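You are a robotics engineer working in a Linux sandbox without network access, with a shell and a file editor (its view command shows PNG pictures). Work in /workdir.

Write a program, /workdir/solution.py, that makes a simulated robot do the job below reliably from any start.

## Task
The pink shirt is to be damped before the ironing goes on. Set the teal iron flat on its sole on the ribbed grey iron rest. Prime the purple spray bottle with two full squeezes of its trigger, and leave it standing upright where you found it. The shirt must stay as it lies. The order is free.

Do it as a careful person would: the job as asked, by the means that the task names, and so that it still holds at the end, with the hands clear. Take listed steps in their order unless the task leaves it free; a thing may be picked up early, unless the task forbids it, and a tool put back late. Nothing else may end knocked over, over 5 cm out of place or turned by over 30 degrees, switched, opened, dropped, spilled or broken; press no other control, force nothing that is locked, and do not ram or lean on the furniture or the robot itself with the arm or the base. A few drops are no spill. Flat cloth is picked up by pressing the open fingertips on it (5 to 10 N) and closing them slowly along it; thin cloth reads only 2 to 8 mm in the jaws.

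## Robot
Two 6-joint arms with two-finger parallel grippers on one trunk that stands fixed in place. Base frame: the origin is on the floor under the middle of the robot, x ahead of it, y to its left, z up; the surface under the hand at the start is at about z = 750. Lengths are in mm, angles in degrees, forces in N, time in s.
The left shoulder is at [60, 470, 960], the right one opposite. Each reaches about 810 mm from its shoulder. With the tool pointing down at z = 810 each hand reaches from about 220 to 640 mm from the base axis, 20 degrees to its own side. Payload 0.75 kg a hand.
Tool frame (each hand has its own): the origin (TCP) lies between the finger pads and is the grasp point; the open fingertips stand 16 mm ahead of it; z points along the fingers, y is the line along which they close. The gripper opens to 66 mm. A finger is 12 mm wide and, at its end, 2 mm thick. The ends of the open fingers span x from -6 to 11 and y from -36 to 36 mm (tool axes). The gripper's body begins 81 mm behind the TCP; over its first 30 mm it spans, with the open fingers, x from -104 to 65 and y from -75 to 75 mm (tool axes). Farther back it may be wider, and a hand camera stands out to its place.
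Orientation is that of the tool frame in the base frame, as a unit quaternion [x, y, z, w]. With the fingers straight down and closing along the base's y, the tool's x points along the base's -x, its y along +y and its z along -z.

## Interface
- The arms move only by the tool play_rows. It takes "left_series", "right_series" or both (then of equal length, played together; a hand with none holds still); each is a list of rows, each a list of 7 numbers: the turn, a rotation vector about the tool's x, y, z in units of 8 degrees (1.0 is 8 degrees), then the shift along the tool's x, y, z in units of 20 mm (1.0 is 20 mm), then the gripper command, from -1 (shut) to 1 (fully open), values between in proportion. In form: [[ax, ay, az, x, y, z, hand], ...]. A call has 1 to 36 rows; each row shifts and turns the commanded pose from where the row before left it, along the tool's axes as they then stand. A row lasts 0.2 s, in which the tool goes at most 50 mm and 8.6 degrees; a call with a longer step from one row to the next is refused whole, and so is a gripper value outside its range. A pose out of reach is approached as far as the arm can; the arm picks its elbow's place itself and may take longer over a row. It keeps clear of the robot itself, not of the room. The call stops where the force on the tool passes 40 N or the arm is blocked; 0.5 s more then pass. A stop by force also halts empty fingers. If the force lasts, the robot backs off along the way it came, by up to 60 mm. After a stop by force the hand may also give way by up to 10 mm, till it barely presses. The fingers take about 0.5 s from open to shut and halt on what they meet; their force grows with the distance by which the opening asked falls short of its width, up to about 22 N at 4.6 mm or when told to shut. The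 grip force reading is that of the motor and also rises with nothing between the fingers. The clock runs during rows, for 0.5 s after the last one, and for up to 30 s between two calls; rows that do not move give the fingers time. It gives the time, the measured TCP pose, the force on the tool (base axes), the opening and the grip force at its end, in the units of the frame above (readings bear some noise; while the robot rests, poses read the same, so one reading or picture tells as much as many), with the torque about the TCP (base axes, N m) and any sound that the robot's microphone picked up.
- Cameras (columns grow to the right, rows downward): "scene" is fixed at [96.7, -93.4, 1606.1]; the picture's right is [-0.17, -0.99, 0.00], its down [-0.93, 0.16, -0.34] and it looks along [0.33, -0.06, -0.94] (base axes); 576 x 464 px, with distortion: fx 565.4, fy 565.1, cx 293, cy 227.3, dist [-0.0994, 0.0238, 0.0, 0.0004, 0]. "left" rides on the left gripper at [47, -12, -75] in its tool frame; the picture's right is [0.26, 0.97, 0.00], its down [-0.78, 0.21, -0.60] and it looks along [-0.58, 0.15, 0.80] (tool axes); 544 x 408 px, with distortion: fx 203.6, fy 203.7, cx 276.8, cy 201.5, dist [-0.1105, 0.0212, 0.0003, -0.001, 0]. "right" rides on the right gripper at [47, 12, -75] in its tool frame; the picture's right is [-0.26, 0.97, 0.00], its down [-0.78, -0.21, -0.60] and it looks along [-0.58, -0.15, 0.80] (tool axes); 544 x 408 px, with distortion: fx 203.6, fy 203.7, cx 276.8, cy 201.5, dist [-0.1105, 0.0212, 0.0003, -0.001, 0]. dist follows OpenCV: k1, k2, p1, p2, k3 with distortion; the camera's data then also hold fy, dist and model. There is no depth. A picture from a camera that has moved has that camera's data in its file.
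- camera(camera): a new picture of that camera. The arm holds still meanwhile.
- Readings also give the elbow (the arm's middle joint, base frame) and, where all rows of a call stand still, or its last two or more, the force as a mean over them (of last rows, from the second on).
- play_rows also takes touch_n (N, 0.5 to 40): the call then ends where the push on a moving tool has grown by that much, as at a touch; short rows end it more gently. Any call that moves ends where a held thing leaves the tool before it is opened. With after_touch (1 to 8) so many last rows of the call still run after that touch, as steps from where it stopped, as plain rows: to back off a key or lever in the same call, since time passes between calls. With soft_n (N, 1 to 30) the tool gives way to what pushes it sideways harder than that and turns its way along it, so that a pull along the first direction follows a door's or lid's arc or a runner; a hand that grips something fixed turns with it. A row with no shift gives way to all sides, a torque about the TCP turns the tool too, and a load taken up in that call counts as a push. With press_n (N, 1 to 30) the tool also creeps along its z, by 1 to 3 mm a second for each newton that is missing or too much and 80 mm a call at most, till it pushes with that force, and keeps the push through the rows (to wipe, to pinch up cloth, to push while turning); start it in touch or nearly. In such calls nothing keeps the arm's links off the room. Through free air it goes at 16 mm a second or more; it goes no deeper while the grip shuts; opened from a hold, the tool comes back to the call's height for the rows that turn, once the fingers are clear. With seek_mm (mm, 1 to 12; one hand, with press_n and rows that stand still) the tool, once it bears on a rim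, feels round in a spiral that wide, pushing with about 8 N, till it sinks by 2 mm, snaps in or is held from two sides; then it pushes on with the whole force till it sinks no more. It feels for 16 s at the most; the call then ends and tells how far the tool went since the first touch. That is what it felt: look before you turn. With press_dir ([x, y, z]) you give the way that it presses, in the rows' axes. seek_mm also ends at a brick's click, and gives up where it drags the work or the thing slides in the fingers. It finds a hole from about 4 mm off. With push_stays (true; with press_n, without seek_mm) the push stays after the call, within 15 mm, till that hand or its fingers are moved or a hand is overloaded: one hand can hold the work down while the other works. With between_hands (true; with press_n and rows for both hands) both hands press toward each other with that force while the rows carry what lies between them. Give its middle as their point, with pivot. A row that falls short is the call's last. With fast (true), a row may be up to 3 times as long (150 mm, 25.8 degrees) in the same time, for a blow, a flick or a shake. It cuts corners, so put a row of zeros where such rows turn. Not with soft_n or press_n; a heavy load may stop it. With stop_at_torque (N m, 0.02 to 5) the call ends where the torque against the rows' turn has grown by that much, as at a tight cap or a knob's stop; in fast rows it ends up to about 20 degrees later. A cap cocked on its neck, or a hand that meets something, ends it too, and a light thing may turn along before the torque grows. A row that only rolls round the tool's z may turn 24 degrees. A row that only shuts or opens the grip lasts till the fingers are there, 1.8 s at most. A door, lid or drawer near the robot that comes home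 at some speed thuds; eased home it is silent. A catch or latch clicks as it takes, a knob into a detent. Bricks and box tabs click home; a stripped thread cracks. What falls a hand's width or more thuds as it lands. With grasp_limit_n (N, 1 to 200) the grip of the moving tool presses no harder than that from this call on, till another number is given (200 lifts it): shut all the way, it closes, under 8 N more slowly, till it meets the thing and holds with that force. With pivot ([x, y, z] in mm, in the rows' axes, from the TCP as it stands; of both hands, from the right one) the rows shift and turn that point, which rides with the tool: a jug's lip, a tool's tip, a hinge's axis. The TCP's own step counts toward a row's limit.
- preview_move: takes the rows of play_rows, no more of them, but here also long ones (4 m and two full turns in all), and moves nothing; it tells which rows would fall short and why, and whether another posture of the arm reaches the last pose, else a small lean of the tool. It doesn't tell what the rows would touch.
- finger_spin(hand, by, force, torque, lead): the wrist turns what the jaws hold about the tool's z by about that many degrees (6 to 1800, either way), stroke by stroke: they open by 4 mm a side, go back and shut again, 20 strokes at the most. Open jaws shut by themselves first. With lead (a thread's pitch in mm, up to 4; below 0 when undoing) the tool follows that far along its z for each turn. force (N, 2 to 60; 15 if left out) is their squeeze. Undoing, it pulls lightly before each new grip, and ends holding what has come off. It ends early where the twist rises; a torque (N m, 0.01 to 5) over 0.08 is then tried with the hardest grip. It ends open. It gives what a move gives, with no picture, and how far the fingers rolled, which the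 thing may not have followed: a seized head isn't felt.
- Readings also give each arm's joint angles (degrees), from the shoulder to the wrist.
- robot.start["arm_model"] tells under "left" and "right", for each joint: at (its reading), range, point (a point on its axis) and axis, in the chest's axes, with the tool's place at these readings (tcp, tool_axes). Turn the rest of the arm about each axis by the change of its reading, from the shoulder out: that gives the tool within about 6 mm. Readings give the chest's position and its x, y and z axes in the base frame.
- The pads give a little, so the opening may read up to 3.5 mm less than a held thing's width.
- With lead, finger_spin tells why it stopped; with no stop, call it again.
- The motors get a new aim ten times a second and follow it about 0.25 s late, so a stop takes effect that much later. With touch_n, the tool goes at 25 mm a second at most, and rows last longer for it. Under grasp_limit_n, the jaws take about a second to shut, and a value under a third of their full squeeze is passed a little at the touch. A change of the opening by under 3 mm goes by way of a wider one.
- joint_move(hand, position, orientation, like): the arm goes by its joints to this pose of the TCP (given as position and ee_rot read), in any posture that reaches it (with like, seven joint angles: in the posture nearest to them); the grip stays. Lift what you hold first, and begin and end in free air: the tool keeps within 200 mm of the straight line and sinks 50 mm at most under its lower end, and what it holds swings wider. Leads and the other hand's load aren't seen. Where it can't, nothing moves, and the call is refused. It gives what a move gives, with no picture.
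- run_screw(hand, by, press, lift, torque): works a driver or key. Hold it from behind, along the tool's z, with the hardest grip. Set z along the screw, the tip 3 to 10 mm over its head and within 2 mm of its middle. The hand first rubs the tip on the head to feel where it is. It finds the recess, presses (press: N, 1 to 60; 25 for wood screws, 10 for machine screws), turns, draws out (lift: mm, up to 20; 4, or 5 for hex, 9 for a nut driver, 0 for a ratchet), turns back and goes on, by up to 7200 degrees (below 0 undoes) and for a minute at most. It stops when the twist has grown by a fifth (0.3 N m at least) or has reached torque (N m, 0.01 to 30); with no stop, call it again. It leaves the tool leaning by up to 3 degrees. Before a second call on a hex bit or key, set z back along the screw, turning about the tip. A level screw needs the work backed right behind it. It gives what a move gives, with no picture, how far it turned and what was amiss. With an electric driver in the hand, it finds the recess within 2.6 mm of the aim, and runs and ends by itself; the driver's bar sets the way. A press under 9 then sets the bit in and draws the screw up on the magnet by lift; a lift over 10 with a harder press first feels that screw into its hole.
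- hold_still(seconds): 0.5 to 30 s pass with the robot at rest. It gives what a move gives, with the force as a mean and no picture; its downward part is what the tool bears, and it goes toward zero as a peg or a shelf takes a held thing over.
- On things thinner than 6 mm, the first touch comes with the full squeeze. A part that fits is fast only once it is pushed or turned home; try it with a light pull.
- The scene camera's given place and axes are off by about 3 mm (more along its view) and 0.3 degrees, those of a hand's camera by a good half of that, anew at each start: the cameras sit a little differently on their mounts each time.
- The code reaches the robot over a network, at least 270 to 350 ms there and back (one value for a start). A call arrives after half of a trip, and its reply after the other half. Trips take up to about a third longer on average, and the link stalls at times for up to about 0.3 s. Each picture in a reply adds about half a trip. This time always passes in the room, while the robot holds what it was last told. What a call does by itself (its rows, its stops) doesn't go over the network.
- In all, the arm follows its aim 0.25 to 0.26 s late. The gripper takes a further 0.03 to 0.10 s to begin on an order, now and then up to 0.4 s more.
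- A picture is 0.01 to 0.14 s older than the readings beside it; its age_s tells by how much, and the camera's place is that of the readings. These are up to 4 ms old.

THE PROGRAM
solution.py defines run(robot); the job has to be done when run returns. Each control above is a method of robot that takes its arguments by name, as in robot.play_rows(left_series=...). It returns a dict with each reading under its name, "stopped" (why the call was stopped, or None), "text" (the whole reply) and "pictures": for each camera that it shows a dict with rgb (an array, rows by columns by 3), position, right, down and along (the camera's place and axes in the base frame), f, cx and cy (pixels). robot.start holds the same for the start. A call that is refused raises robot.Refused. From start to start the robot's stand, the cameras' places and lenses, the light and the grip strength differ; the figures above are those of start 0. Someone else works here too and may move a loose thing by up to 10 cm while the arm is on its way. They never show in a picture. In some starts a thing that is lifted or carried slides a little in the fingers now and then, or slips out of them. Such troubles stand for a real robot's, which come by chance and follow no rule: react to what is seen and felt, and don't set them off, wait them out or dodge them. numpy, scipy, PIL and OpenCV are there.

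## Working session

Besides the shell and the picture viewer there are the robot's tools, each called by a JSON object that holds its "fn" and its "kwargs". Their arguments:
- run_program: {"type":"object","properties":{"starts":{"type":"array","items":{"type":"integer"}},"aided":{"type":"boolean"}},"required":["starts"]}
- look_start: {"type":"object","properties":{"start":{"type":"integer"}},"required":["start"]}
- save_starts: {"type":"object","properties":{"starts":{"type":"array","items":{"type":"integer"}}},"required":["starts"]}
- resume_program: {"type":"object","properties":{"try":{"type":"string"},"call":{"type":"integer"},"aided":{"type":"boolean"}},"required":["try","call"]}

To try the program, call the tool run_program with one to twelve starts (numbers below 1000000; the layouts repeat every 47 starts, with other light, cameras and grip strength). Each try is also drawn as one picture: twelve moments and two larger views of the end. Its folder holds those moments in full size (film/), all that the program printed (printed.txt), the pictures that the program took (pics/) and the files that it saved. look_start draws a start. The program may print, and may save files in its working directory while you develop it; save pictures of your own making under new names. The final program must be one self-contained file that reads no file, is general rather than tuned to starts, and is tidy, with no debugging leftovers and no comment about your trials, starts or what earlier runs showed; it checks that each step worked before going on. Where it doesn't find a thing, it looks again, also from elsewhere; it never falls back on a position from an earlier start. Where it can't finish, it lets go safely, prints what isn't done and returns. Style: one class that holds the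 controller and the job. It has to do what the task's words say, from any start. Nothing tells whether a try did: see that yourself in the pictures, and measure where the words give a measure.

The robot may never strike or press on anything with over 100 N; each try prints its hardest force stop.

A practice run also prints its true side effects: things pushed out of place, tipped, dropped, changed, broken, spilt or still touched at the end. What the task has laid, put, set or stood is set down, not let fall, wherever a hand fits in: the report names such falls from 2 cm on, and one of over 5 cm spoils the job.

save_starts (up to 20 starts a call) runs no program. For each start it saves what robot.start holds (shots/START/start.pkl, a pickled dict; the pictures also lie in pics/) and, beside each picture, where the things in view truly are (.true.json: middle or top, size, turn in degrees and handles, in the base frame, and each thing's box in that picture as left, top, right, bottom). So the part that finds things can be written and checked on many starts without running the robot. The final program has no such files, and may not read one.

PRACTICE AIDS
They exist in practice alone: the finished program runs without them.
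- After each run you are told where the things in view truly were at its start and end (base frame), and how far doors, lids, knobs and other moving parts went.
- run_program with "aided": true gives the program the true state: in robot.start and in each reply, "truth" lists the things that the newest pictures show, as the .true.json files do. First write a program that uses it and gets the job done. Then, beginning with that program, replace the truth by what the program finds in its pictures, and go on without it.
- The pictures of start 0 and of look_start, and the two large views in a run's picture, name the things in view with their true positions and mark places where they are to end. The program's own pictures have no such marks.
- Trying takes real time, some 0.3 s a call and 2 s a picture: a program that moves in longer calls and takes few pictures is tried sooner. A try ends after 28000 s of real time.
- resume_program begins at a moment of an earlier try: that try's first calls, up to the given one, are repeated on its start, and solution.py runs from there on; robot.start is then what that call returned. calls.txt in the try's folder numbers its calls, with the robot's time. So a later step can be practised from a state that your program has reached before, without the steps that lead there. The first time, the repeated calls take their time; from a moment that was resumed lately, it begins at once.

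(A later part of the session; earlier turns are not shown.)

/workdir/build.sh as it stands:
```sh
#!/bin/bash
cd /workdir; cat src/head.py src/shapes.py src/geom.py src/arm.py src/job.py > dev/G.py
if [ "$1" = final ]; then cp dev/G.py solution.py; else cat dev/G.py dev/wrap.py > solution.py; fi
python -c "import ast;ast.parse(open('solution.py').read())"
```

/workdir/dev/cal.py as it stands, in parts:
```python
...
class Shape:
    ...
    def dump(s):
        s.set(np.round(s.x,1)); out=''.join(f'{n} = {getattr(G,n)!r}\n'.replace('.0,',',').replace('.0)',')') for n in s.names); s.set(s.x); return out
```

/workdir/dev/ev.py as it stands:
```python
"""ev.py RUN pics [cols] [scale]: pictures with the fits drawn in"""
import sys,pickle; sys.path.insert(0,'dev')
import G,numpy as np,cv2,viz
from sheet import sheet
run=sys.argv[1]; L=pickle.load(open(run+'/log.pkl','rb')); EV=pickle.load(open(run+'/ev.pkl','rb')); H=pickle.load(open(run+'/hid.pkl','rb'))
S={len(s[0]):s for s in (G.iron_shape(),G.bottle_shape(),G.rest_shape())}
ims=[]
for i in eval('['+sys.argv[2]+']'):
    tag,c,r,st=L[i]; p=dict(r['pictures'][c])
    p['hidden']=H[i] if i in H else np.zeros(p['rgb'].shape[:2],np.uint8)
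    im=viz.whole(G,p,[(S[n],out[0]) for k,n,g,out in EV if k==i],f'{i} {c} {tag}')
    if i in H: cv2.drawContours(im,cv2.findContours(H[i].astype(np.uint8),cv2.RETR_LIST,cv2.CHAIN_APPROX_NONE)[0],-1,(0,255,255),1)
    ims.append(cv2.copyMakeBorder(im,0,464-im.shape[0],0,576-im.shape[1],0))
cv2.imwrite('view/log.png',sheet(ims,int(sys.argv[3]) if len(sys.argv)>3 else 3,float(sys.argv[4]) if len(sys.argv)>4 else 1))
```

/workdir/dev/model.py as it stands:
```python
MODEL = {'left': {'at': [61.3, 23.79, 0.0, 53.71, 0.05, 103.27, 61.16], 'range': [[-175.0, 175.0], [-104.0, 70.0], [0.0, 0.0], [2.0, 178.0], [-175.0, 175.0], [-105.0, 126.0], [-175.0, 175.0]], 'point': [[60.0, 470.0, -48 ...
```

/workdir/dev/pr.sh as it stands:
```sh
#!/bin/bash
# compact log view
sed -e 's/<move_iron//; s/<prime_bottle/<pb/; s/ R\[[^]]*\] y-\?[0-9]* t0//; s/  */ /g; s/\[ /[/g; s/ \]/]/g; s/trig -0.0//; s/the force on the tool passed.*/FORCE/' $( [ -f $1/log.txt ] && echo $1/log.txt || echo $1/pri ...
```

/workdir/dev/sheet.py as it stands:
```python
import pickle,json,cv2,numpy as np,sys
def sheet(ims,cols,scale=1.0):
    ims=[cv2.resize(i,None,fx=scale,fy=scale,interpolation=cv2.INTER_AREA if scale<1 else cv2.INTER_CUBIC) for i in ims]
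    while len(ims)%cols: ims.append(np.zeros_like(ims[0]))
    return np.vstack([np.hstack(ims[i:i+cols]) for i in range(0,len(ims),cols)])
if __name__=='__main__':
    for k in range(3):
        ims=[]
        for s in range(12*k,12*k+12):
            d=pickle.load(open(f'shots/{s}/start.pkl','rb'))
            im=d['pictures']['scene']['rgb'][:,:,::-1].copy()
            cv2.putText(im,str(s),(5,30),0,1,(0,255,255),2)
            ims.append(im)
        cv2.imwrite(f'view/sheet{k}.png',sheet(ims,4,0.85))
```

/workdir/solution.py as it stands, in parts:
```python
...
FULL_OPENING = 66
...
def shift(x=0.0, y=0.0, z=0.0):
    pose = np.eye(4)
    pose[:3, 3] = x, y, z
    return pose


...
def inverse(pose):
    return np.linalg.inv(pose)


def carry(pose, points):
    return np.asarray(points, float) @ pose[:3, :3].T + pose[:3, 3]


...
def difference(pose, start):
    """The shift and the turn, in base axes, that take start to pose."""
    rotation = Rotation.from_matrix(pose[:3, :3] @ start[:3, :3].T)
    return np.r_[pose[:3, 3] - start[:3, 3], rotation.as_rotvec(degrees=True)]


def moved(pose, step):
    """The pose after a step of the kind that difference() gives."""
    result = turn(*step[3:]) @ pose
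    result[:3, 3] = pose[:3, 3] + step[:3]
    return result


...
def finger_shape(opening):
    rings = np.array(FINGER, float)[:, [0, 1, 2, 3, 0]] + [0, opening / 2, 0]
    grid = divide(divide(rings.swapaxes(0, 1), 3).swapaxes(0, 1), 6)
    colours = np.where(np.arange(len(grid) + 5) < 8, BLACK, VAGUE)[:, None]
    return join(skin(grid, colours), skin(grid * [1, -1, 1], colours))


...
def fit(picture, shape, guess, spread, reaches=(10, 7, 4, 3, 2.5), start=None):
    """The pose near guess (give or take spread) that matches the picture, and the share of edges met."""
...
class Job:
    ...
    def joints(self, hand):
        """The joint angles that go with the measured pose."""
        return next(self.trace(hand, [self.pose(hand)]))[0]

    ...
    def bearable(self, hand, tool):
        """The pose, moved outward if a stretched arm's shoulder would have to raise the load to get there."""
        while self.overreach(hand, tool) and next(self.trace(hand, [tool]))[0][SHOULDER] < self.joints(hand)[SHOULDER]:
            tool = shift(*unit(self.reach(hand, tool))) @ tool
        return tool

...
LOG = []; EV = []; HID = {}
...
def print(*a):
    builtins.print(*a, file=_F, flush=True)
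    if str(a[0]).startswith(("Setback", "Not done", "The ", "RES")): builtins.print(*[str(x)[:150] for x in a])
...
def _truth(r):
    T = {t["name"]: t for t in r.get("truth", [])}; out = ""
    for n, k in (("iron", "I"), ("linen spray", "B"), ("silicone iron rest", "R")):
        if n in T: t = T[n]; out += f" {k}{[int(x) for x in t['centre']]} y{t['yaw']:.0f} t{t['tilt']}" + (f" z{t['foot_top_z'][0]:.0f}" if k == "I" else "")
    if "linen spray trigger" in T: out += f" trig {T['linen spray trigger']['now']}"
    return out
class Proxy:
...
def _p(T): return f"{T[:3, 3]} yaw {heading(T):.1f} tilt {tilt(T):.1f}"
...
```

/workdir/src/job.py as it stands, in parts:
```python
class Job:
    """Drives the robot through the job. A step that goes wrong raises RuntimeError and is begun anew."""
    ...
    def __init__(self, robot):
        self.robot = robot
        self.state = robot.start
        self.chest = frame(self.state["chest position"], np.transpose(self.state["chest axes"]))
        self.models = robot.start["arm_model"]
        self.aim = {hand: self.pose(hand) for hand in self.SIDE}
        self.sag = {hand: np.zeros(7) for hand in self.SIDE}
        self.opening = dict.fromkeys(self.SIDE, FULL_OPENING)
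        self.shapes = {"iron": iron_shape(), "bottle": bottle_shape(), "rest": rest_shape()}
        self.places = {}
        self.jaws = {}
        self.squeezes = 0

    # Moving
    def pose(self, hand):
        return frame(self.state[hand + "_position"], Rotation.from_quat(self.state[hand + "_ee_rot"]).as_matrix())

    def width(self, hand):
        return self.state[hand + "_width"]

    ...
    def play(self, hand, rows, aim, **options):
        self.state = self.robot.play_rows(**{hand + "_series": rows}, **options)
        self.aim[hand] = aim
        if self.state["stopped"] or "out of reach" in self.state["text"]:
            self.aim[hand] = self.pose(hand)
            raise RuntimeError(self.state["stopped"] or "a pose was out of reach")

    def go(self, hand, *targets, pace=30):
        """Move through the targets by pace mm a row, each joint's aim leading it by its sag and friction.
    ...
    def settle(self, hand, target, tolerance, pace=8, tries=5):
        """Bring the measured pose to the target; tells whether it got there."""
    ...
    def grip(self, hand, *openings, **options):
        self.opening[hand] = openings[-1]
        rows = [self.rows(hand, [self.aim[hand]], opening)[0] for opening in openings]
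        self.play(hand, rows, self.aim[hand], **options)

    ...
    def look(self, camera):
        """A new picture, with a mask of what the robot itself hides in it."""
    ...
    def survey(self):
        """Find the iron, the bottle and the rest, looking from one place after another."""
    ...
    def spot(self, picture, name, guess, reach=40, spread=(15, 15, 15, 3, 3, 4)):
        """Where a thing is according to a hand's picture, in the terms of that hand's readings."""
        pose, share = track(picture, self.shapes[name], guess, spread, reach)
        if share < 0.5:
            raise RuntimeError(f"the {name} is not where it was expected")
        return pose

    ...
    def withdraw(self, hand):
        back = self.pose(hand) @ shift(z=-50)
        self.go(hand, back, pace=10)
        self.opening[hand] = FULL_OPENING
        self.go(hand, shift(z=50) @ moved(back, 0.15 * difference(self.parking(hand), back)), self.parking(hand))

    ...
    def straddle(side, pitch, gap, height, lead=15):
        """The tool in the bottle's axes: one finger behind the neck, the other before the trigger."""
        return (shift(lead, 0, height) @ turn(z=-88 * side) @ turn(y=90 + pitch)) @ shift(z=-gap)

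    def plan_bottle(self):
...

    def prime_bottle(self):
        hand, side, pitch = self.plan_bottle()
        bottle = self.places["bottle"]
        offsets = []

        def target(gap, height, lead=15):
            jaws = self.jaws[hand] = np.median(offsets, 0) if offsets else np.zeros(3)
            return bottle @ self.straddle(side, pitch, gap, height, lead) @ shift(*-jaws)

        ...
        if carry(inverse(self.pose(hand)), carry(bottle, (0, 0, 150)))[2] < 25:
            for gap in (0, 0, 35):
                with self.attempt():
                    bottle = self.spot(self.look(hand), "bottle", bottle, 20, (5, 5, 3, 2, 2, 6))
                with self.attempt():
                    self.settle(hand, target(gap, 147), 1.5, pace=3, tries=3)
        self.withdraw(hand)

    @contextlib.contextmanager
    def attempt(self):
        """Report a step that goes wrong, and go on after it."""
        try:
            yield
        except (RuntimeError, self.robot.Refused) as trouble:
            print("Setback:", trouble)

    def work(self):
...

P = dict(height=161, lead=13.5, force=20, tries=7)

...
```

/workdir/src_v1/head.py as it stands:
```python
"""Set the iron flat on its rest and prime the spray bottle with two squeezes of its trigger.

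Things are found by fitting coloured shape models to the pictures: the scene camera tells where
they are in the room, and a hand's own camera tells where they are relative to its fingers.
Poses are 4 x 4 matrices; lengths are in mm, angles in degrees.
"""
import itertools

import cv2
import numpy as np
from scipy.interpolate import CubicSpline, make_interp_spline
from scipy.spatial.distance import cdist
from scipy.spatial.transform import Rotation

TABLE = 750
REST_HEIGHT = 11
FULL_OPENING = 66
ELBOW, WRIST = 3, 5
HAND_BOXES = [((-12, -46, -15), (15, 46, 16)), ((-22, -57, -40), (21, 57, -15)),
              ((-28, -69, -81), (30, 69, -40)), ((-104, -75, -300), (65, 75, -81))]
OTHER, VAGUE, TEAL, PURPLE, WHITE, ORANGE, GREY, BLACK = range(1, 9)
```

```bash
cd /workdir; python - <<'EOF'
s=open('src/job.py').read()
a=s.index("    def prime_bottle(self):")
b=s.index("    @contextlib.contextmanager")
new='''    def righted(self, hand, bottle):
        """Where the bottle, which may have shifted and lean on a finger, will stand once it is free."""
        step = difference(self.spot(self.look(hand), "bottle", bottle, 20, (8, 8, 3, 3, 3, 6)), bottle)
        return moved(bottle, step * [1, 1, 0, 0, 0, 1])

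    def squeeze(self, hand, pulled):
        """One stroke of the trigger; the hand gives way to the pulled pose, so that the bottle's foot stays."""
        ready, clicks = self.pose(hand), self.clicks
        self.grip(hand, FULL_OPENING, grasp_limit_n=20)
        try:
            self.opening[hand] = 0
            self.go(hand, pulled, pace=6)
            self.grip(hand, 0, 0)
        finally:
            shut = self.width(hand)
            self.squeezes += self.clicks > clicks or 44 < shut < 50
            self.opening[hand] = FULL_OPENING
            self.go(hand, ready, pace=6)
        if not 40 < shut < 52:
            raise RuntimeError("the trigger did not go home, or a finger slid off it")

    def prime_bottle(self):
        hand, side, pitch = self.plan_bottle()
        bottle = self.places["bottle"]
        offsets = []

        def target(gap, height, lead=15):
            jaws = self.jaws[hand] = np.median(offsets, 0) if offsets else np.zeros(3)
            return bottle @ self.straddle(side, pitch, gap, height, lead) @ shift(*-jaws)

        with self.attempt():
            self.go(hand, target(130, 230), target(110, 150))
            for gap, tolerance in ((65, 3), (35, 1.5), (35, 1.2), (0, 1.5), (0, 1.5)):
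                picture = self.look(hand)
                if gap > 20:
                    fingers, share = fit(dict(picture, hidden=0 * picture["hidden"]), finger_shape(self.width(hand)),
                                         self.pose(hand), (1.5, 1.5, 2, 0.1, 0.1, 0.1))
                    if share > 0.4:
                        offsets.append(carry(inverse(self.pose(hand)), fingers[:3, 3]))
                bottle = self.spot(picture, "bottle", bottle)
                self.settle(hand, target(gap, 149), tolerance, pace=6)
            while self.squeezes < 2:
                self.settle(hand, target(0, P["height"], P["lead"]), 1.2, pace=3)
                self.squeeze(hand, target(0, P["height"], P["pulled"]))
                bottle = self.righted(hand, bottle)
        if carry(inverse(self.pose(hand)), carry(bottle, (0, 0, 150)))[2] < 25:
            for _ in range(2):
                with self.attempt():
                    self.settle(hand, target(0, 147, 15.5), 1.5, pace=3, tries=3)
                    bottle = self.righted(hand, bottle)
            with self.attempt():
                self.go(hand, target(0, 147, 15.5), target(35, 147, 15.5), pace=4)
        self.withdraw(hand)

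'''
s=s[:a]+new+s[b:]
s=s.replace("        self.squeezes = 0\n","        self.clicks = 0\n        self.squeezes = 0\n")
s=s.replace('''        self.aim[hand] = aim
        if self.state["stopped"]''','''        self.aim[hand] = aim
        self.clicks += "click" in self.state["text"]
        if self.state["stopped"]''')
s=s.replace('P = dict(height=161, lead=13.5, force=20, tries=7)','P = dict(height=161, lead=14, pulled=3, tries=7)')
open('src/job.py','w').write(s)
EOF
cat > dev/e15.py <<'EOF'

def run(robot):
    global J
    robot.start.setdefault("arm_model", MODEL)
    try:
        J = Job(Proxy(robot)); J.survey(); J.prime_bottle(); J.survey(); print("RES bottle", _p(J.places["bottle"]))
    finally:
        pickle.dump(LOG, open("log.pkl", "wb")); pickle.dump(EV, open("ev.pkl", "wb")); pickle.dump(HID, open("hid.pkl", "wb"))
EOF
cat > dev/b.sh <<'EOF'
#!/bin/bash
# bottle part of a log
dev/pr.sh $1 1,900 400 | sed -n "/PLAN ('/,\$p" | sed 's/I\[[^]]*\] y-\?[0-9]* t[0-9]* z[0-9]*//; s/\[[-0-9. ]*\]  *B/B/; s/settle<//' | grep -vE "settled|^PIC|sag|search|track" | cut -c1-${2:-150}
EOF
chmod +x dev/b.sh; ./build.sh; cat dev/model.py dev/e15.py >> solution.py; grep -n camera runs/018_start16/calls.txt | head -8; dev/pr.sh runs/018_start19 1,300 400 | sed -n "1,/PLAN ('/p" | sed 's/B\[[^]]*\] y-\?[0-9]* t[0-9]*//; s/settle<//' | grep -vE "settled|^PIC|sag|PREVIEW" | cut -c1-170
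```

```text
3:3 7.6 s camera
6:6 17.9 s camera
10:10 24.2 s camera
12:12 27.0 s camera
31:31 68.2 s camera
34:34 77.2 s camera
36:36 81.2 s camera
40:40 87.5 s camera
 . 3.5 park<overviews<survey l n14 [296.9 490.5 1087.4] F [-2 0 0] w 65.9 0.0 [-5.8 -22.7 107.5 1. 95.4 -5.7] I[560, -7, 817] y179 t6 z745   
 . 6.9 park<overviews<survey r n13 [298.2 -491.6 1087.5] F [1 0 2] w 66.0 0.1 [-6. -22.5 107.3 1. 95.1 -6.] I[560, -7, 817] y179 t6 z745  
 search 3 [559.4 -4.2 756.3] yaw 178.5 tilt 5.6 share 0.91
 search 4 [555.2 101.2 750.] yaw 89.5 tilt 0.0 share 0.83
 search 7 [464.1 -126.1 750.] yaw 89.8 tilt 0.0 share 0.80
PLAN right [-40. 35. 0.] 9 [464. -131.1 761.] yaw 89.8 tilt 0.0
 . 22.0 take_iron r n27 [526.1 -49.1 922.9] F [-10 -8 -1] w 53.9 0.1 [41.1 32. 82.3 9.5 19.4 -130.7] I[560, -7, 817] y179 t6 z745   
 track [555.6 -3.2 769.9] yaw 176.5 tilt 9.4 share 0.90 change [-3.9 1. 13.5 3.8 2.7 -2.5]
 . 24.7 take_iron r n7 [562.2 -36.3 896.5] F [-11 -8 -2] w 53.9 0.0 [39.3 40.5 72.8 15.1 19.5 -131.6] I[560, -7, 817] y179 t6 z745   
 . 26.3 take_iron r n4 [560.9 -35.8 896.3] F [3 1 -1] w 53.9 0.1 [39.3 40.5 72.9 16.2 19.6 -132.7] I[560, -7, 817] y179 t6 z745   
 . 27.9 take_iron r n4 [562.3 -37.7 896.7] F [-6 -4 -4] w 53.9 0.0 [39. 40.5 72.9 16.7 19.6 -133.3] I[560, -7, 817] y179 t6 z745   
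 . 29.6 take_iron r n4 [563.1 -36.6 898.7] F [11 7 -1] w 53.9 0.0 [39.2 40.4 72.9 16.2 19.1 -132.7] I[560, -7, 817] y179 t6 z745   
 track [556.4 -4.5 770.7] yaw 177.0 tilt 9.8 share 0.88 change [0.9 -1.4 0.9 0. 0.5 0.5]
 . 32.4 take_iron r n7 [585.3 -15.2 877.6] F [-16 -10 0] w 53.9 0.0 [39.2 48.9 60.9 15.1 23.2 -131.5] I[560, -7, 817] y179 t6 z745   
 . 34.0 take_iron r n4 [588.6 -13.3 873.3] F [-12 -9 -1] w 53.9 0.0 [39.1 50.1 59.6 15.4 23. -131.8] I[560, -7, 817] y179 t6 z745   
 . 35.6 take_iron r n4 [587.9 -15.5 868.8] F [-6 -4 -1] w 53.9 0.1 [39.1 50.1 60.2 14.7 22.9 -131.1] I[560, -7, 817] y179 t6 z745   
 track [556.7 -3.5 769.4] yaw 176.4 tilt 9.2 share 0.90 change [0.3 1. -1.3 0.3 -0.9 -0.6]
 . 38.1 take_iron r n4 [588.2 -14.6 869.4] F [2 1 1] w 32.4 23.2 [39.1 50.1 60.2 15.5 22.6 -131.7] I[560, -5, 817] y178 t6 z745   
 . 42.8 carry_iron r n19 [528.7 -86.1 869.7] F [2 2 0] w 31.7 22.8 [50.1 39.8 80.6 -60.9 40.7 -25.3] I[524, -64, 820] y140 t5 z750   
 . 44.6 carry_iron r n6 [539.5 -81.7 895.8] F [6 8 2] w 0.2 18.2 [49.8 39.5 75.5 -56.2 44.1 -30.3] I[530, -63, 820] y142 t8 z744   ['stopped in row 6 (right hand): the he
Setback: stopped in row 6 (right hand): the held thing left the tool; the commanded pose is now the measured one
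 . 46.8 move_iron r n4 [538.8 -81.6 894.2] F [7 8 2] w 54.0 0.0 [49.8 39.5 75.9 -56.3 43.6 -30.6] I[530, -63, 820] y142 t8 z744   
 . 49.2 withdraw r n8 [498.8 -81.3 919.5] F [-2 -4 -5] w 54.0 0.0 [53.1 32.6 82.6 -55. 45.8 -29.9] I[530, -63, 820] y142 t8 z744   
 . 54.5 withdraw r n22 [302.5 -492.6 1092.5] F [-2 -1 -5] w 65.9 0.1 [-6.2 -22. 105.9 1.1 95.5 -6.6] I[530, -63, 820] y142 t8 z744  
 search 3 [526.6 -61.4 758.2] yaw 141.7 tilt 7.8 share 0.93
 search 4 [555.1 101.3 750.] yaw 89.6 tilt 0.1 share 0.87
 search 7 [464. -126.4 750.] yaw 89.9 tilt 0.0 share 0.68
PLAN right [-40. 10. 0.] 6 [464. -131.4 761.] yaw 89.9 tilt 0.0
 . 64.3 take_iron r n23 [502.3 -106. 943.9] F [-9 -7 -3] w 54.0 0.1 [38.4 24.2 85.4 5.1 36. -102.] I[530, -63, 820] y142 t8 z744   
 track [522.1 -54.1 773.] yaw 139.9 tilt 11.4 share 0.94 change [-4.6 7.3 14.8 5.3 2.2 -2.2]
 . 67.3 take_iron r n8 [529.9 -91.7 906.1] F [-5 -3 -2] w 54.0 0.0 [36.5 32. 81. 13.7 31.5 -105.9] I[530, -63, 820] y142 t8 z744   
 . 68.9 take_iron r n4 [533. -96.7 903.4] F [6 4 0] w 54.0 0.1 [35.8 32. 81.7 15.1 30.6 -107.5] I[530, -63, 820] y142 t8 z744   
 . 70.7 take_iron r n4 [534.1 -95.2 907.9] F [-8 -6 -1] w 54.0 0.0 [36.1 31.9 80.8 13.1 31.4 -105.3] I[530, -63, 820] y142 t8 z744   
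 track [524.2 -57.4 773.7] yaw 140.4 tilt 12.1 share 0.94 change [2.1 -3.3 0.7 0.4 0.5 0.5]
 . 73.5 take_iron r n7 [555.2 -76.9 874.6] F [3 2 0] w 54.0 0.1 [35.8 39.8 73.7 16.3 30.6 -108.8] I[530, -63, 820] y142 t8 z744   
 . 75.1 take_iron r n4 [553.7 -78.3 872.7] F [-8 -5 -1] w 54.0 0.0 [35.8 39.8 73.8 16.2 31.1 -108.3] I[530, -63, 820] y142 t8 z744   
 track [525.8 -59.2 772.9] yaw 139.8 tilt 11.0 share 0.89 change [1.7 -1.8 -0.8 -0.6 -0.9 -0.6]
 . 77.4 take_iron r n4 [554.2 -79.2 872.6] F [1 0 1] w 31.8 23.1 [35.6 39.8 73.8 16.7 31.3 -108.9] I[532, -62, 820] y143 t8 z744   
 . 81.6 carry_iron r n17 [499.4 -127.2 868.8] F [6 4 -6] w 31.8 23.1 [44.5 28.9 95.7 -44.1 27. -24.9] I[496, -104, 821] y114 t1 z760   
 . 83.8 carry_iron r n6 [498.7 -131.6 872.3] F [16 14 -25] w 31.8 23.4 [44.4 28.7 94.4 -40.1 30.3 -27.9] I[495, -109, 824] y112 t2 z762   
 . 85.5 carry_iron r n6 [498.3 -129.9 874.] F [3 1 -2] w 31.8 22.8 [44.5 28.7 94. -39.7 30.5 -28.6] I[495, -107, 826] y112 t2 z764   ['stopped in row 5 (right hand): FORC
Setback: stopped in row 5 (right hand): FORCE
 . 87.5 set_down r n6 [500.9 -129.3 876.7] F [-3 -4 -16] w 31.8 23.1 [44.5 28.6 93.9 -41. 30.4 -27.3] I[498, -106, 828] y112 t1 z768   
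 . 89.9 set_down r n6 [500.1 -128.2 876.5] F [7 7 -12] w 31.8 23.1 [44.5 28.6 93.9 -40.4 30.2 -27.8] I[496, -105, 828] y112 t1 z767   
 . 91.9 set_down r n6 [496.6 -129.7 872.] F [-5 -5 -13] w 31.8 22.8 [44.5 28.6 94.6 -39.9 29.9 -28.6] I[493, -107, 823] y112 t2 z762   
 . 93.9 set_down r n6 [500.4 -128.7 874.1] F [-3 -5 -7] w 31.8 23.4 [44.3 28.6 94.5 -41.1 28.9 -26.9] I[496, -105, 825] y111 t4 z760   
 . 95.6 move_iron r n4 [501.3 -127.5 874.7] F [-2 -1 -3] w 31.8 23.4 [44.3 28.7 94.5 -41.8 28.5 -26.3] I[497, -104, 826] y112 t3 z761   
 . 97.4 move_iron r n4 [502.2 -127.4 875.] F [-1 1 -1] w 53.7 0.1 [44.3 28.7 94.5 -42. 28.4 -26.3] I[495, -104, 820] y113 t0 z761   
 . 100.0 withdraw r n9 [472.1 -134.4 914.1] F [-1 0 -4] w 53.7 0.0 [46.5 20.7 99.5 -40.2 32. -27.] I[495, -104, 820] y113 t0 z761   
 . 105.0 withdraw r n21 [299.8 -487.8 1094.8] F [-4 1 -4] w 65.7 0.1 [-5.3 -22.9 106.3 1.2 95.4 -5.6] I[495, -104, 820] y113 t0 z761  
 search 3 [499.1 -102.3 759.2] yaw 113.1 tilt 0.1 share 0.94
 search 4 [555.2 101.4 750.] yaw 89.6 tilt 0.1 share 0.87
 search 7 [464. -127. 750.] yaw 90.2 tilt 0.0 share 0.67
PLAN right [-35. -10. 180.] 3 [464. -132. 761.] yaw 90.2 tilt 0.0
 . 113.3 take_iron r n17 [460.2 -156.5 937.8] F [-2 -3 0] w 53.5 0.0 [37.5 13.2 104.2 3.4 27.3 98.] I[495, -104, 820] y113 t0 z761   
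 track [492.7 -98.2 768.3] yaw 110.4 tilt 5.2 share 0.89 change [-6.4 4.2 9.1 4.9 1.7 -2.7]
 . 116.1 take_iron r n7 [480. -140.6 905.1] F [3 3 0] w 53.5 0.0 [36.2 19.7 102.5 14.6 20.4 92.] I[495, -104, 820] y113 t0 z761   
 track [494.9 -101.4 768.5] yaw 109.8 tilt 4.8 share 0.79 change [2.2 -3.2 0.1 -0.5 -0.1 -0.6]
 . 118.8 take_iron r n7 [500.8 -125.3 871.4] F [-4 -5 -2] w 53.5 0.0 [36.9 27.3 97.2 10.4 18.2 96.8] I[495, -104, 820] y113 t0 z761   
 track [495.4 -102.5 767.5] yaw 109.3 tilt 3.9 share 0.78 change [0.5 -1.1 -1. -0.7 -0.6 -0.5]
 . 121.5 take_iron r n4 [500.6 -124. 872.8] F [1 1 0] w 32.1 23.2 [36.9 27.2 97. 11.1 18.3 96.3] I[494, -104, 820] y113 t0 z761   
 . 123.3 carry_iron r n5 [498.1 -123.8 883.9] F [3 2 -14] w 32.1 23.2 [36.9 26. 96.3 10.9 21.2 96.5] I[487, -100, 832] y118 t9 z755   
 . 124.9 carry_iron r n4 [500.2 -124.7 888.6] F [1 1 -15] w 32.1 23.0 [36.9 25.5 96.3 9.6 21. 97.5] I[490, -101, 837] y118 t8 z761   
 . 127.0 carry_iron r n6 [481. -139.4 893.] F [3 0 -12] w 32.1 23.3 [40.3 21.3 102.6 -17.7 19.2 135.6] I[478, -114, 843] y106 t8 z767   
 . 129.0 carry_iron r n6 [461.3 -153.2 892.5] F [8 7 -10] w 32.1 22.6 [43.9 18.6 107.2 -39.3 23.2 167.8] I[464, -127, 845] y96 t9 z767   
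 . 130.9 set_down r n6 [459.8 -153.2 890.3] F [2 1 -11] w 32.1 22.8 [43.9 18.6 107.9 -40.4 22.1 168.8] I[463, -126, 843] y96 t10 z764   
 . 133.1 set_down r n6 [460.5 -152.6 888.] F [-1 -1 -8] w 32.1 23.3 [43.8 19. 107.9 -40.6 21.7 169.1] I[463, -126, 841] y96 t10 z761   
 . 135.1 set_down r n6 [461.7 -154.1 881.9] F [-5 -6 -8] w 32.1 22.6 [43.9 20. 107.4 -41.7 22.5 170.6] I[465, -128, 835] y95 t9 z757   
 . 137.1 set_down r n6 [462.4 -151.7 878.3] F [3 0 -7] w 31.8 22.9 [44. 20.5 108.1 -45.3 20.7 174.3] I[465, -125, 831] y95 t9 z754   
 . 139.3 set_down r n6 [462.6 -151. 877.3] F [1 0 -4] w 31.8 23.2 [43.9 20.6 108.1 -45.6 20.3 174.4] I[465, -125, 830] y95 t8 z754   
 . 141.4 set_down r n6 [462.7 -150.3 876.4] F [0 0 -4] w 31.7 22.9 [43.8 20.8 108. -44.6 20.1 172.7] I[464, -125, 829] y96 t7 z755   
 . 143.1 move_iron r n4 [461.7 -150.5 875.8] F [-2 -4 -5] w 31.9 22.3 [43.8 20.7 107.9 -43.8 20.2 171.1] I[463, -126, 828] y96 t7 z755   
 . 145.1 move_iron r n4 [461.6 -150.2 876.] F [0 2 0] w 54.6 0.0 [43.8 20.7 107.9 -43.8 20.2 171.8] I[463, -118, 820] y97 t0 z761   
 . 147.5 withdraw r n8 [430.7 -161. 914.5] F [0 -2 -3] w 54.6 0.1 [46. 11.8 113.1 -40. 24. 169.4] I[463, -118, 820] y97 t0 z761   
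 . 152.1 withdraw r n19 [300.5 -489.2 1091.7] F [-1 1 -2] w 66.2 0.1 [-5.9 -22.5 106.5 1.7 95.2 -6.2] I[463, -118, 820] y97 t0 z761  
 search 3 [467.2 -116.1 759.8] yaw 96.9 tilt 0.1 share 0.94
 search 4 [555.3 101.3 750.] yaw 89.4 tilt 0.0 share 0.90
 search 7 [463.5 -128.6 750.] yaw 90.1 tilt 0.0 share 0.64
PLAN ('left', 1, 0)
```

{"fn": "resume_program", "kwargs": {"try": "018_start16", "call": 30, "aided": true}}

```text
start 16: the program ran to its end; ended at 131 s after 37 calls; force stops 0; side effects: none; picture: runs/021_start16/film.png
truly, at the start (base frame, mm): iron middle [510.0, -57.0, 817.0], turned 179.0 degrees; silicone iron rest middle [410.0, -180.0, 755.0], turned -90.0 degrees; linen spray trigger middle [500.0, 89.0, 930.0], turned to -0.0 degrees (shut 0.0, open 20.0); linen spray middle [500.0, 58.0, 862.0], turned -90.0 degrees; heat dial middle [525.0, -57.0, 817.0], turned to 0.0 degrees (shut 0.0, open 270.0); cord guard middle [652.0, -60.0, 842.0], turned to -10.0 degrees (shut -10.0, open 100.0); iron plug middle [360.0, -470.0, 755.0], turned 0.0 degrees; socket switch middle [432.0, -463.0, 752.0], turned to 12.0 degrees (shut -12.0, open 12.0)
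truly, at the end (base frame, mm): iron middle [419.0, -186.0, 820.0], turned 92.0 degrees; silicone iron rest middle [409.0, -181.0, 755.0], turned -90.0 degrees; linen spray trigger middle [499.0, 88.0, 930.0], turned to -0.0 degrees (shut 0.0, open 20.0); cord guard middle [423.0, -325.0, 861.0], turned to -8.2 degrees (shut -10.0, open 100.0); iron plug middle [360.0, -470.0, 755.0], turned 0.0 degrees; socket switch middle [432.0, -463.0, 752.0], turned to 12.0 degrees (shut -12.0, open 12.0); heat dial middle [420.0, -201.0, 822.0], turned to 0.0 degrees (shut 0.0, open 270.0)
truly, parts that move: linen spray trigger turns from 0 (shut) to 20 (open) degrees: -0 at the start, -0 to 20 on the way, -0 at the end; heat dial turns from 0 (shut) to 270 (open) degrees: 0 at the start, 0 to 0 on the way, 0 at the end; cord guard turns from -10 (shut) to 100 (open) degrees: -10 at the start, -10 to -7.7 on the way, -8.2 at the end; socket switch turns from -12 (shut) to 12 (open) degrees: 12 at the start, 12 to 12 on the way, 12 at the end
RES bottle [501.3  45.7 750. ] yaw 90.1 tilt 0.0
```

```bash
cd /workdir; dev/b.sh runs/021_start16; sed -n 10,22p runs/018_start19/calls.txt
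```

```text
PLAN ('left', 1, 0)
 . 76.7 prime_bottle<<module><_run_code<_run_module_as_main l n22 [394.3 61.1 893.1] F [-1 4 1] w 66.0 0.0 B[500, 58, 862] y-90 t0  
 jaws in bottle [6.9 113. 134.1 -2.6 -3.3 -0.9] off [0. 0. 0.]
 . 80.5 pb<<module><_run_code l n12 [440.7 73.4 899.2] F [0 -1 -3] w 66.0 0.1 B[500, 58, 862] y-90 t0  
 . 82.1 pb<<module><_run_code l n4 [440.9 72.6 903.3] F [1 -4 -4] w 66.0 0.1 B[500, 58, 862] y-90 t0  
 jaws in bottle [13.6 64.6 148.6 0.5 -0.2 2.9] off [-1.7 -2.9 1.4]
 . 85.1 pb<<module><_run_code l n8 [470.2 72.2 904.6] F [2 -6 -4] w 66.0 0.0 B[500, 58, 862] y-90 t0  
 . 86.7 pb<<module><_run_code l n4 [470.7 72.7 904.5] F [4 -7 -1] w 66.0 0.0 B[500, 58, 862] y-90 t0  
 . 88.3 pb<<module><_run_code l n4 [470.7 74.1 901.3] F [0 -2 -1] w 66.0 0.0 B[500, 58, 862] y-90 t0  
 . 90.0 pb<<module><_run_code l n4 [470.8 74. 901.9] F [-1 0 -1] w 66.0 0.0 B[500, 58, 862] y-90 t0  
 jaws in bottle [15. 35. 148.2 0.8 -0.1 1.7] off [-1.8 -2.9 1.2]
 jaws in bottle [15. 35.2 148. 0.8 -0.1 1.6] off [-1.7 -2.9 1.1]
 . 93.7 pb<<module><_run_code l n9 [505.9 74.7 904.5] F [-3 4 0] w 66.0 0.1 B[500, 58, 862] y-90 t0  
 . 95.3 pb<<module><_run_code l n4 [506. 74.9 902.7] F [1 -1 0] w 66.0 0.1 B[500, 58, 862] y-90 t0  
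 jaws in bottle [15.2 -0.1 149.2 0.8 -0.2 2.3] off [-1.7 -2.9 1.1]
 . 98.1 pb<<module><_run_code l n7 [505.6 74.6 911.3] F [-1 2 -3] w 66.0 0.0 B[500, 58, 862] y-90 t0  
 . 99.9 pb<<module><_run_code l n5 [506.3 74. 912.9] F [1 -3 -4] w 66.0 0.0 B[500, 58, 862] y-90 t0  
 . 101.5 pb<<module><_run_code l n4 [506.1 74.5 913.4] F [-1 2 -3] w 66.0 0.0 B[500, 58, 862] y-90 t0  
 . 102.5 squeeze<pb<<module><_run_code l n1 [506.2 74.6 913.5] F [0 0 -4] w 66.0 0.1 B[500, 58, 862] y-90 t0  
 . 104.3 squeeze<pb<<module><_run_code l n5 [507.2 64.5 913.3] F [0 2 -4] w 47.8 17.2 B[500, 56, 864] y-90 t3 trig 20.0 ['heard: click']
 . 105.5 squeeze<pb<<module><_run_code l n2 [507.2 64.5 913.3] F [3 -6 -6] w 47.2 17.5 B[500, 56, 864] y-90 t3 trig 20.0 
 . 107.3 squeeze<pb<<module><_run_code l n5 [506.3 74. 914.8] F [3 -4 -4] w 65.6 0.1 B[500, 59, 862] y-90 t0  
 jaws in bottle [13.5 -0.2 161.2 -0.2 -0.4 1.9] off [-1.7 -2.9 1.1]
 . 108.9 squeeze<pb<<module><_run_code l n1 [506.2 73.6 915.2] F [5 -9 -6] w 65.7 0.4 B[500, 59, 862] y-90 t0  
 . 110.7 squeeze<pb<<module><_run_code l n5 [505.3 63. 915.1] F [1 -1 -3] w 48.6 17.3 B[499, 54, 864] y-90 t2 trig 20.0 ['heard: click']
 . 111.9 squeeze<pb<<module><_run_code l n2 [505.2 63. 915.1] F [2 -2 -2] w 48.6 18.0 B[499, 54, 864] y-90 t2 trig 20.0 
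 . 113.8 squeeze<pb<<module><_run_code l n5 [505.4 71.8 914.4] F [7 -12 -6] w 65.9 0.0 B[499, 58, 862] y-90 t0  
 jaws in bottle [13. 0.1 160.7 -0.4 -0.1 1.2] off [-1.7 -2.9 1.1]
 . 116.8 pb<<module><_run_code l n8 [506.1 74. 903.8] F [0 0 -2] w 65.9 0.2 B[499, 58, 862] y-90 t0  
 . 118.6 pb<<module><_run_code l n5 [505.2 74.5 899.8] F [0 2 -2] w 65.9 0.0 B[499, 58, 862] y-90 t0  
 jaws in bottle [15.5 0.1 146.5 0.1 0.1 2.3] off [-1.7 -2.9 1.1]
 jaws in bottle [15.5 0.1 146.6 0.1 0. 2.4] off [-1.7 -2.9 1.1]
 . 123.1 prime_bottle<<module><_run_code<_run_module_as_main l n13 [469.6 73.9 899.3] F [0 -1 -3] w 65.9 0.1 B[499, 58, 862] y-90 t0  
 . 125.9 withdraw<pb<<module><_run_code l n9 [420.8 71.2 901.2] F [-3 6 -1] w 65.9 0.0 B[499, 58, 862] y-90 t0  
 . 130.8 withdraw<pb<<module><_run_code l n20 [300.5 484.1 1094.9] F [3 -1 0] w 65.9 0.1 [-4.1 -23.1 106.4 0.9 95. -4.8]   
RES bottle [501.3 45.7 750.] yaw 90.1 tilt 0.0
10 29.6 s play_rows
11 29.9 s camera
12 32.4 s play_rows
13 34.0 s play_rows
14 35.6 s play_rows
15 35.9 s camera
16 38.1 s play_rows
17 42.8 s play_rows
18 44.6 s play_rows
19 46.8 s play_rows
20 49.2 s play_rows
21 54.5 s play_rows
22 54.8 s camera
```

```bash
cd /workdir; cat > dev/e16.py <<'EOF'

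def run(robot):
    global J
    robot.start.setdefault("arm_model", MODEL)
    J = Job(Proxy(robot)); h = "right"; T = J.pose(h); J.opening[h] = 0
    def res(tag): print("RES", tag, J.width(h), J.state[h+"_grasp_force"], _truth(J.state).split("B")[0], difference(J.pose(h), T)[:3], np.round(J.state[h+"_contact_force"]), J.joints(h)[[1,3]])
    try:
        J.look(h)
        for z in range(3, 34, 3):
            J.sag[h][1] = min(J.sag[h][1], -1.0 * min(z / 6, 1))
            J.go(h, J.bearable(h, shift(z=z) @ T), pace=3); res(z)
            if z % 9 == 0: J.look(h)
            if J.width(h) < 20: break
    finally:
        pickle.dump(LOG, open("log.pkl", "wb")); pickle.dump(EV, open("ev.pkl", "wb")); pickle.dump(HID, open("hid.pkl", "wb"))
EOF
./build.sh; cat dev/model.py dev/e16.py >> solution.py
```

```text
(no output)
```

{"fn": "resume_program", "kwargs": {"try": "018_start19", "call": 17, "aided": true}}

```text
start 19: the program crashed; ended at 47 s after 3 calls; force stops 0; side effects: none; picture: runs/022_start19/film.png
truly, at the start (base frame, mm): iron middle [560.0, -7.0, 817.0], turned 179.0 degrees; silicone iron rest middle [460.0, -130.0, 755.0], turned -90.0 degrees; linen spray trigger middle [550.0, 139.0, 930.0], turned to -0.0 degrees (shut 0.0, open 20.0); linen spray middle [550.0, 108.0, 862.0], turned -90.0 degrees; heat dial middle [575.0, -7.0, 817.0], turned to 0.0 degrees (shut 0.0, open 270.0); iron plug middle [410.0, -420.0, 755.0], turned 0.0 degrees; socket switch middle [482.0, -413.0, 752.0], turned to 12.0 degrees (shut -12.0, open 12.0); cord guard middle [702.0, -10.0, 842.0], turned to -10.0 degrees (shut -10.0, open 100.0)
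truly, at the end (base frame, mm): iron middle [535.0, -60.0, 819.0], turned 145.0 degrees; silicone iron rest middle [459.0, -130.0, 755.0], turned -90.0 degrees; linen spray trigger middle [550.0, 139.0, 930.0], turned to -0.0 degrees (shut 0.0, open 20.0); heat dial middle [548.0, -68.0, 820.0], turned to 0.0 degrees (shut 0.0, open 270.0); cord guard middle [654.0, -138.0, 845.0], turned to -9.3 degrees (shut -10.0, open 100.0); linen spray middle [550.0, 108.0, 862.0], turned -90.0 degrees; socket switch middle [482.0, -413.0, 752.0], turned to 12.0 degrees (shut -12.0, open 12.0); iron plug middle [410.0, -420.0, 755.0], turned 0.0 degrees; phone middle [865.0, 198.0, 754.0], turned -87.0 degrees
truly, parts that move: linen spray trigger turns from 0 (shut) to 20 (open) degrees: -0 at the start, -0 to -0 on the way, -0 at the end; heat dial turns from 0 (shut) to 270 (open) degrees: 0 at the start, 0 to 0 on the way, 0 at the end; socket switch turns from -12 (shut) to 12 (open) degrees: 12 at the start, 12 to 12 on the way, 12 at the end; cord guard turns from -10 (shut) to 100 (open) degrees: -10 at the start, -10 to -5 on the way, -9.3 at the end
RES 3 31.6 23.1  I[523, -66, 820] y138 t7 z747  [-0.2 -1.6  0.2] [ 7.  9. -0.] [39.7 80.1]
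Traceback (most recent call last):
  File "solution.py", line 928, in run
    J.go(h, J.bearable(h, shift(z=z) @ T), pace=3); res(z)
    ~~~~^^^^^^^^^^^^^^^^^^^^^^^^^^^^^^^^^^^^^^^^^^
  File "solution.py", line 897, in wrapped
    out = f(*a, **k); show(out, *a, **k); return out
  File "solution.py", line 541, in go
    self.play(hand, self.rows(hand, part, self.opening[hand]), part[-1])
    ~~~~~~~~~^^^^^^^^^^^^^^^^^^^^^^^^^^^^^^^^^^^^^^^^^^^^^^^^^^^^^^^^^^^
  File "solution.py", line 526, in play
    raise RuntimeError(self.state["stopped"] or "a pose was out of reach")
RuntimeError: stopped in row 6 (right hand): the held thing left the tool; the commanded pose is now the measured one
```

```bash
cd /workdir; dev/pr.sh runs/022_start19 1,40 260; ls runs/022_start19 runs/022_start19/pics runs/018_start19/film; python dev/ev.py runs/022_start19 0 1 1; cp view/log.png view/a.png; python dev/ev.py runs/018_start19 3 1 1; python - <<'EOF'
import cv2,numpy as np
a=cv2.imread('/workdir/view/a.png'); b=cv2.imread('/workdir/view/log.png')
cv2.imwrite('/workdir/view/log.png',cv2.resize(np.hstack([b,a]),None,fx=1.5,fy=1.5))
EOF
```

```text
PIC 0 right <module><_run_code<_run_module_as_main I[524, -64, 820] y140 t5 z750 B[550, 108, 862] y-90 t0 
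 . 45.0 <module><_run_code<_run_module_as_main r n5 [528.7 -87.4 870.] F [7 9 0] w 31.6 23.1 [50. 39.7 80.1 -59.2 41.4 -25.9] I[523, -66, 820] y138 t7 z747 B[550, 108, 862] y-90 t0  
 sag [0.1 -0.5 -0.2 -0.8 -0.3 -0.2] err [1.5 3.1 2.8 -0.4 -0.8 1.1]
RES 3 31.6 23.1 I[523, -66, 820] y138 t7 z747 [-0.2 -1.6 0.2] [7. 9. -0.] [39.7 80.1]
 . 47.3 <module><_run_code<_run_module_as_main r n6 [534.8 -83.2 883.4] F [1 2 0] w 0.0 18.6 [49.9 39.4 78.7 -59.5 41.5 -27.8] I[535, -60, 819] y145 t7 z744 B[550, 108, 862] y-90 t0  ['stopped in row 6 (right hand): the held thing left the tool; the commanded 
runs/018_start19/film:
00_0s.png
01_16s.png
02_34s.png
03_49s.png
04_64s.png
05_84s.png
06_105s.png
07_122s.png
08_145s.png
09_161s.png
10_191s.png
11_213s.png

runs/022_start19:
calls.txt
ev.pkl
film
film.png
hid.pkl
log.pkl
log.txt
pics
printed.txt
solution.py

runs/022_start19/pics:
025_right.json
025_right.png
```

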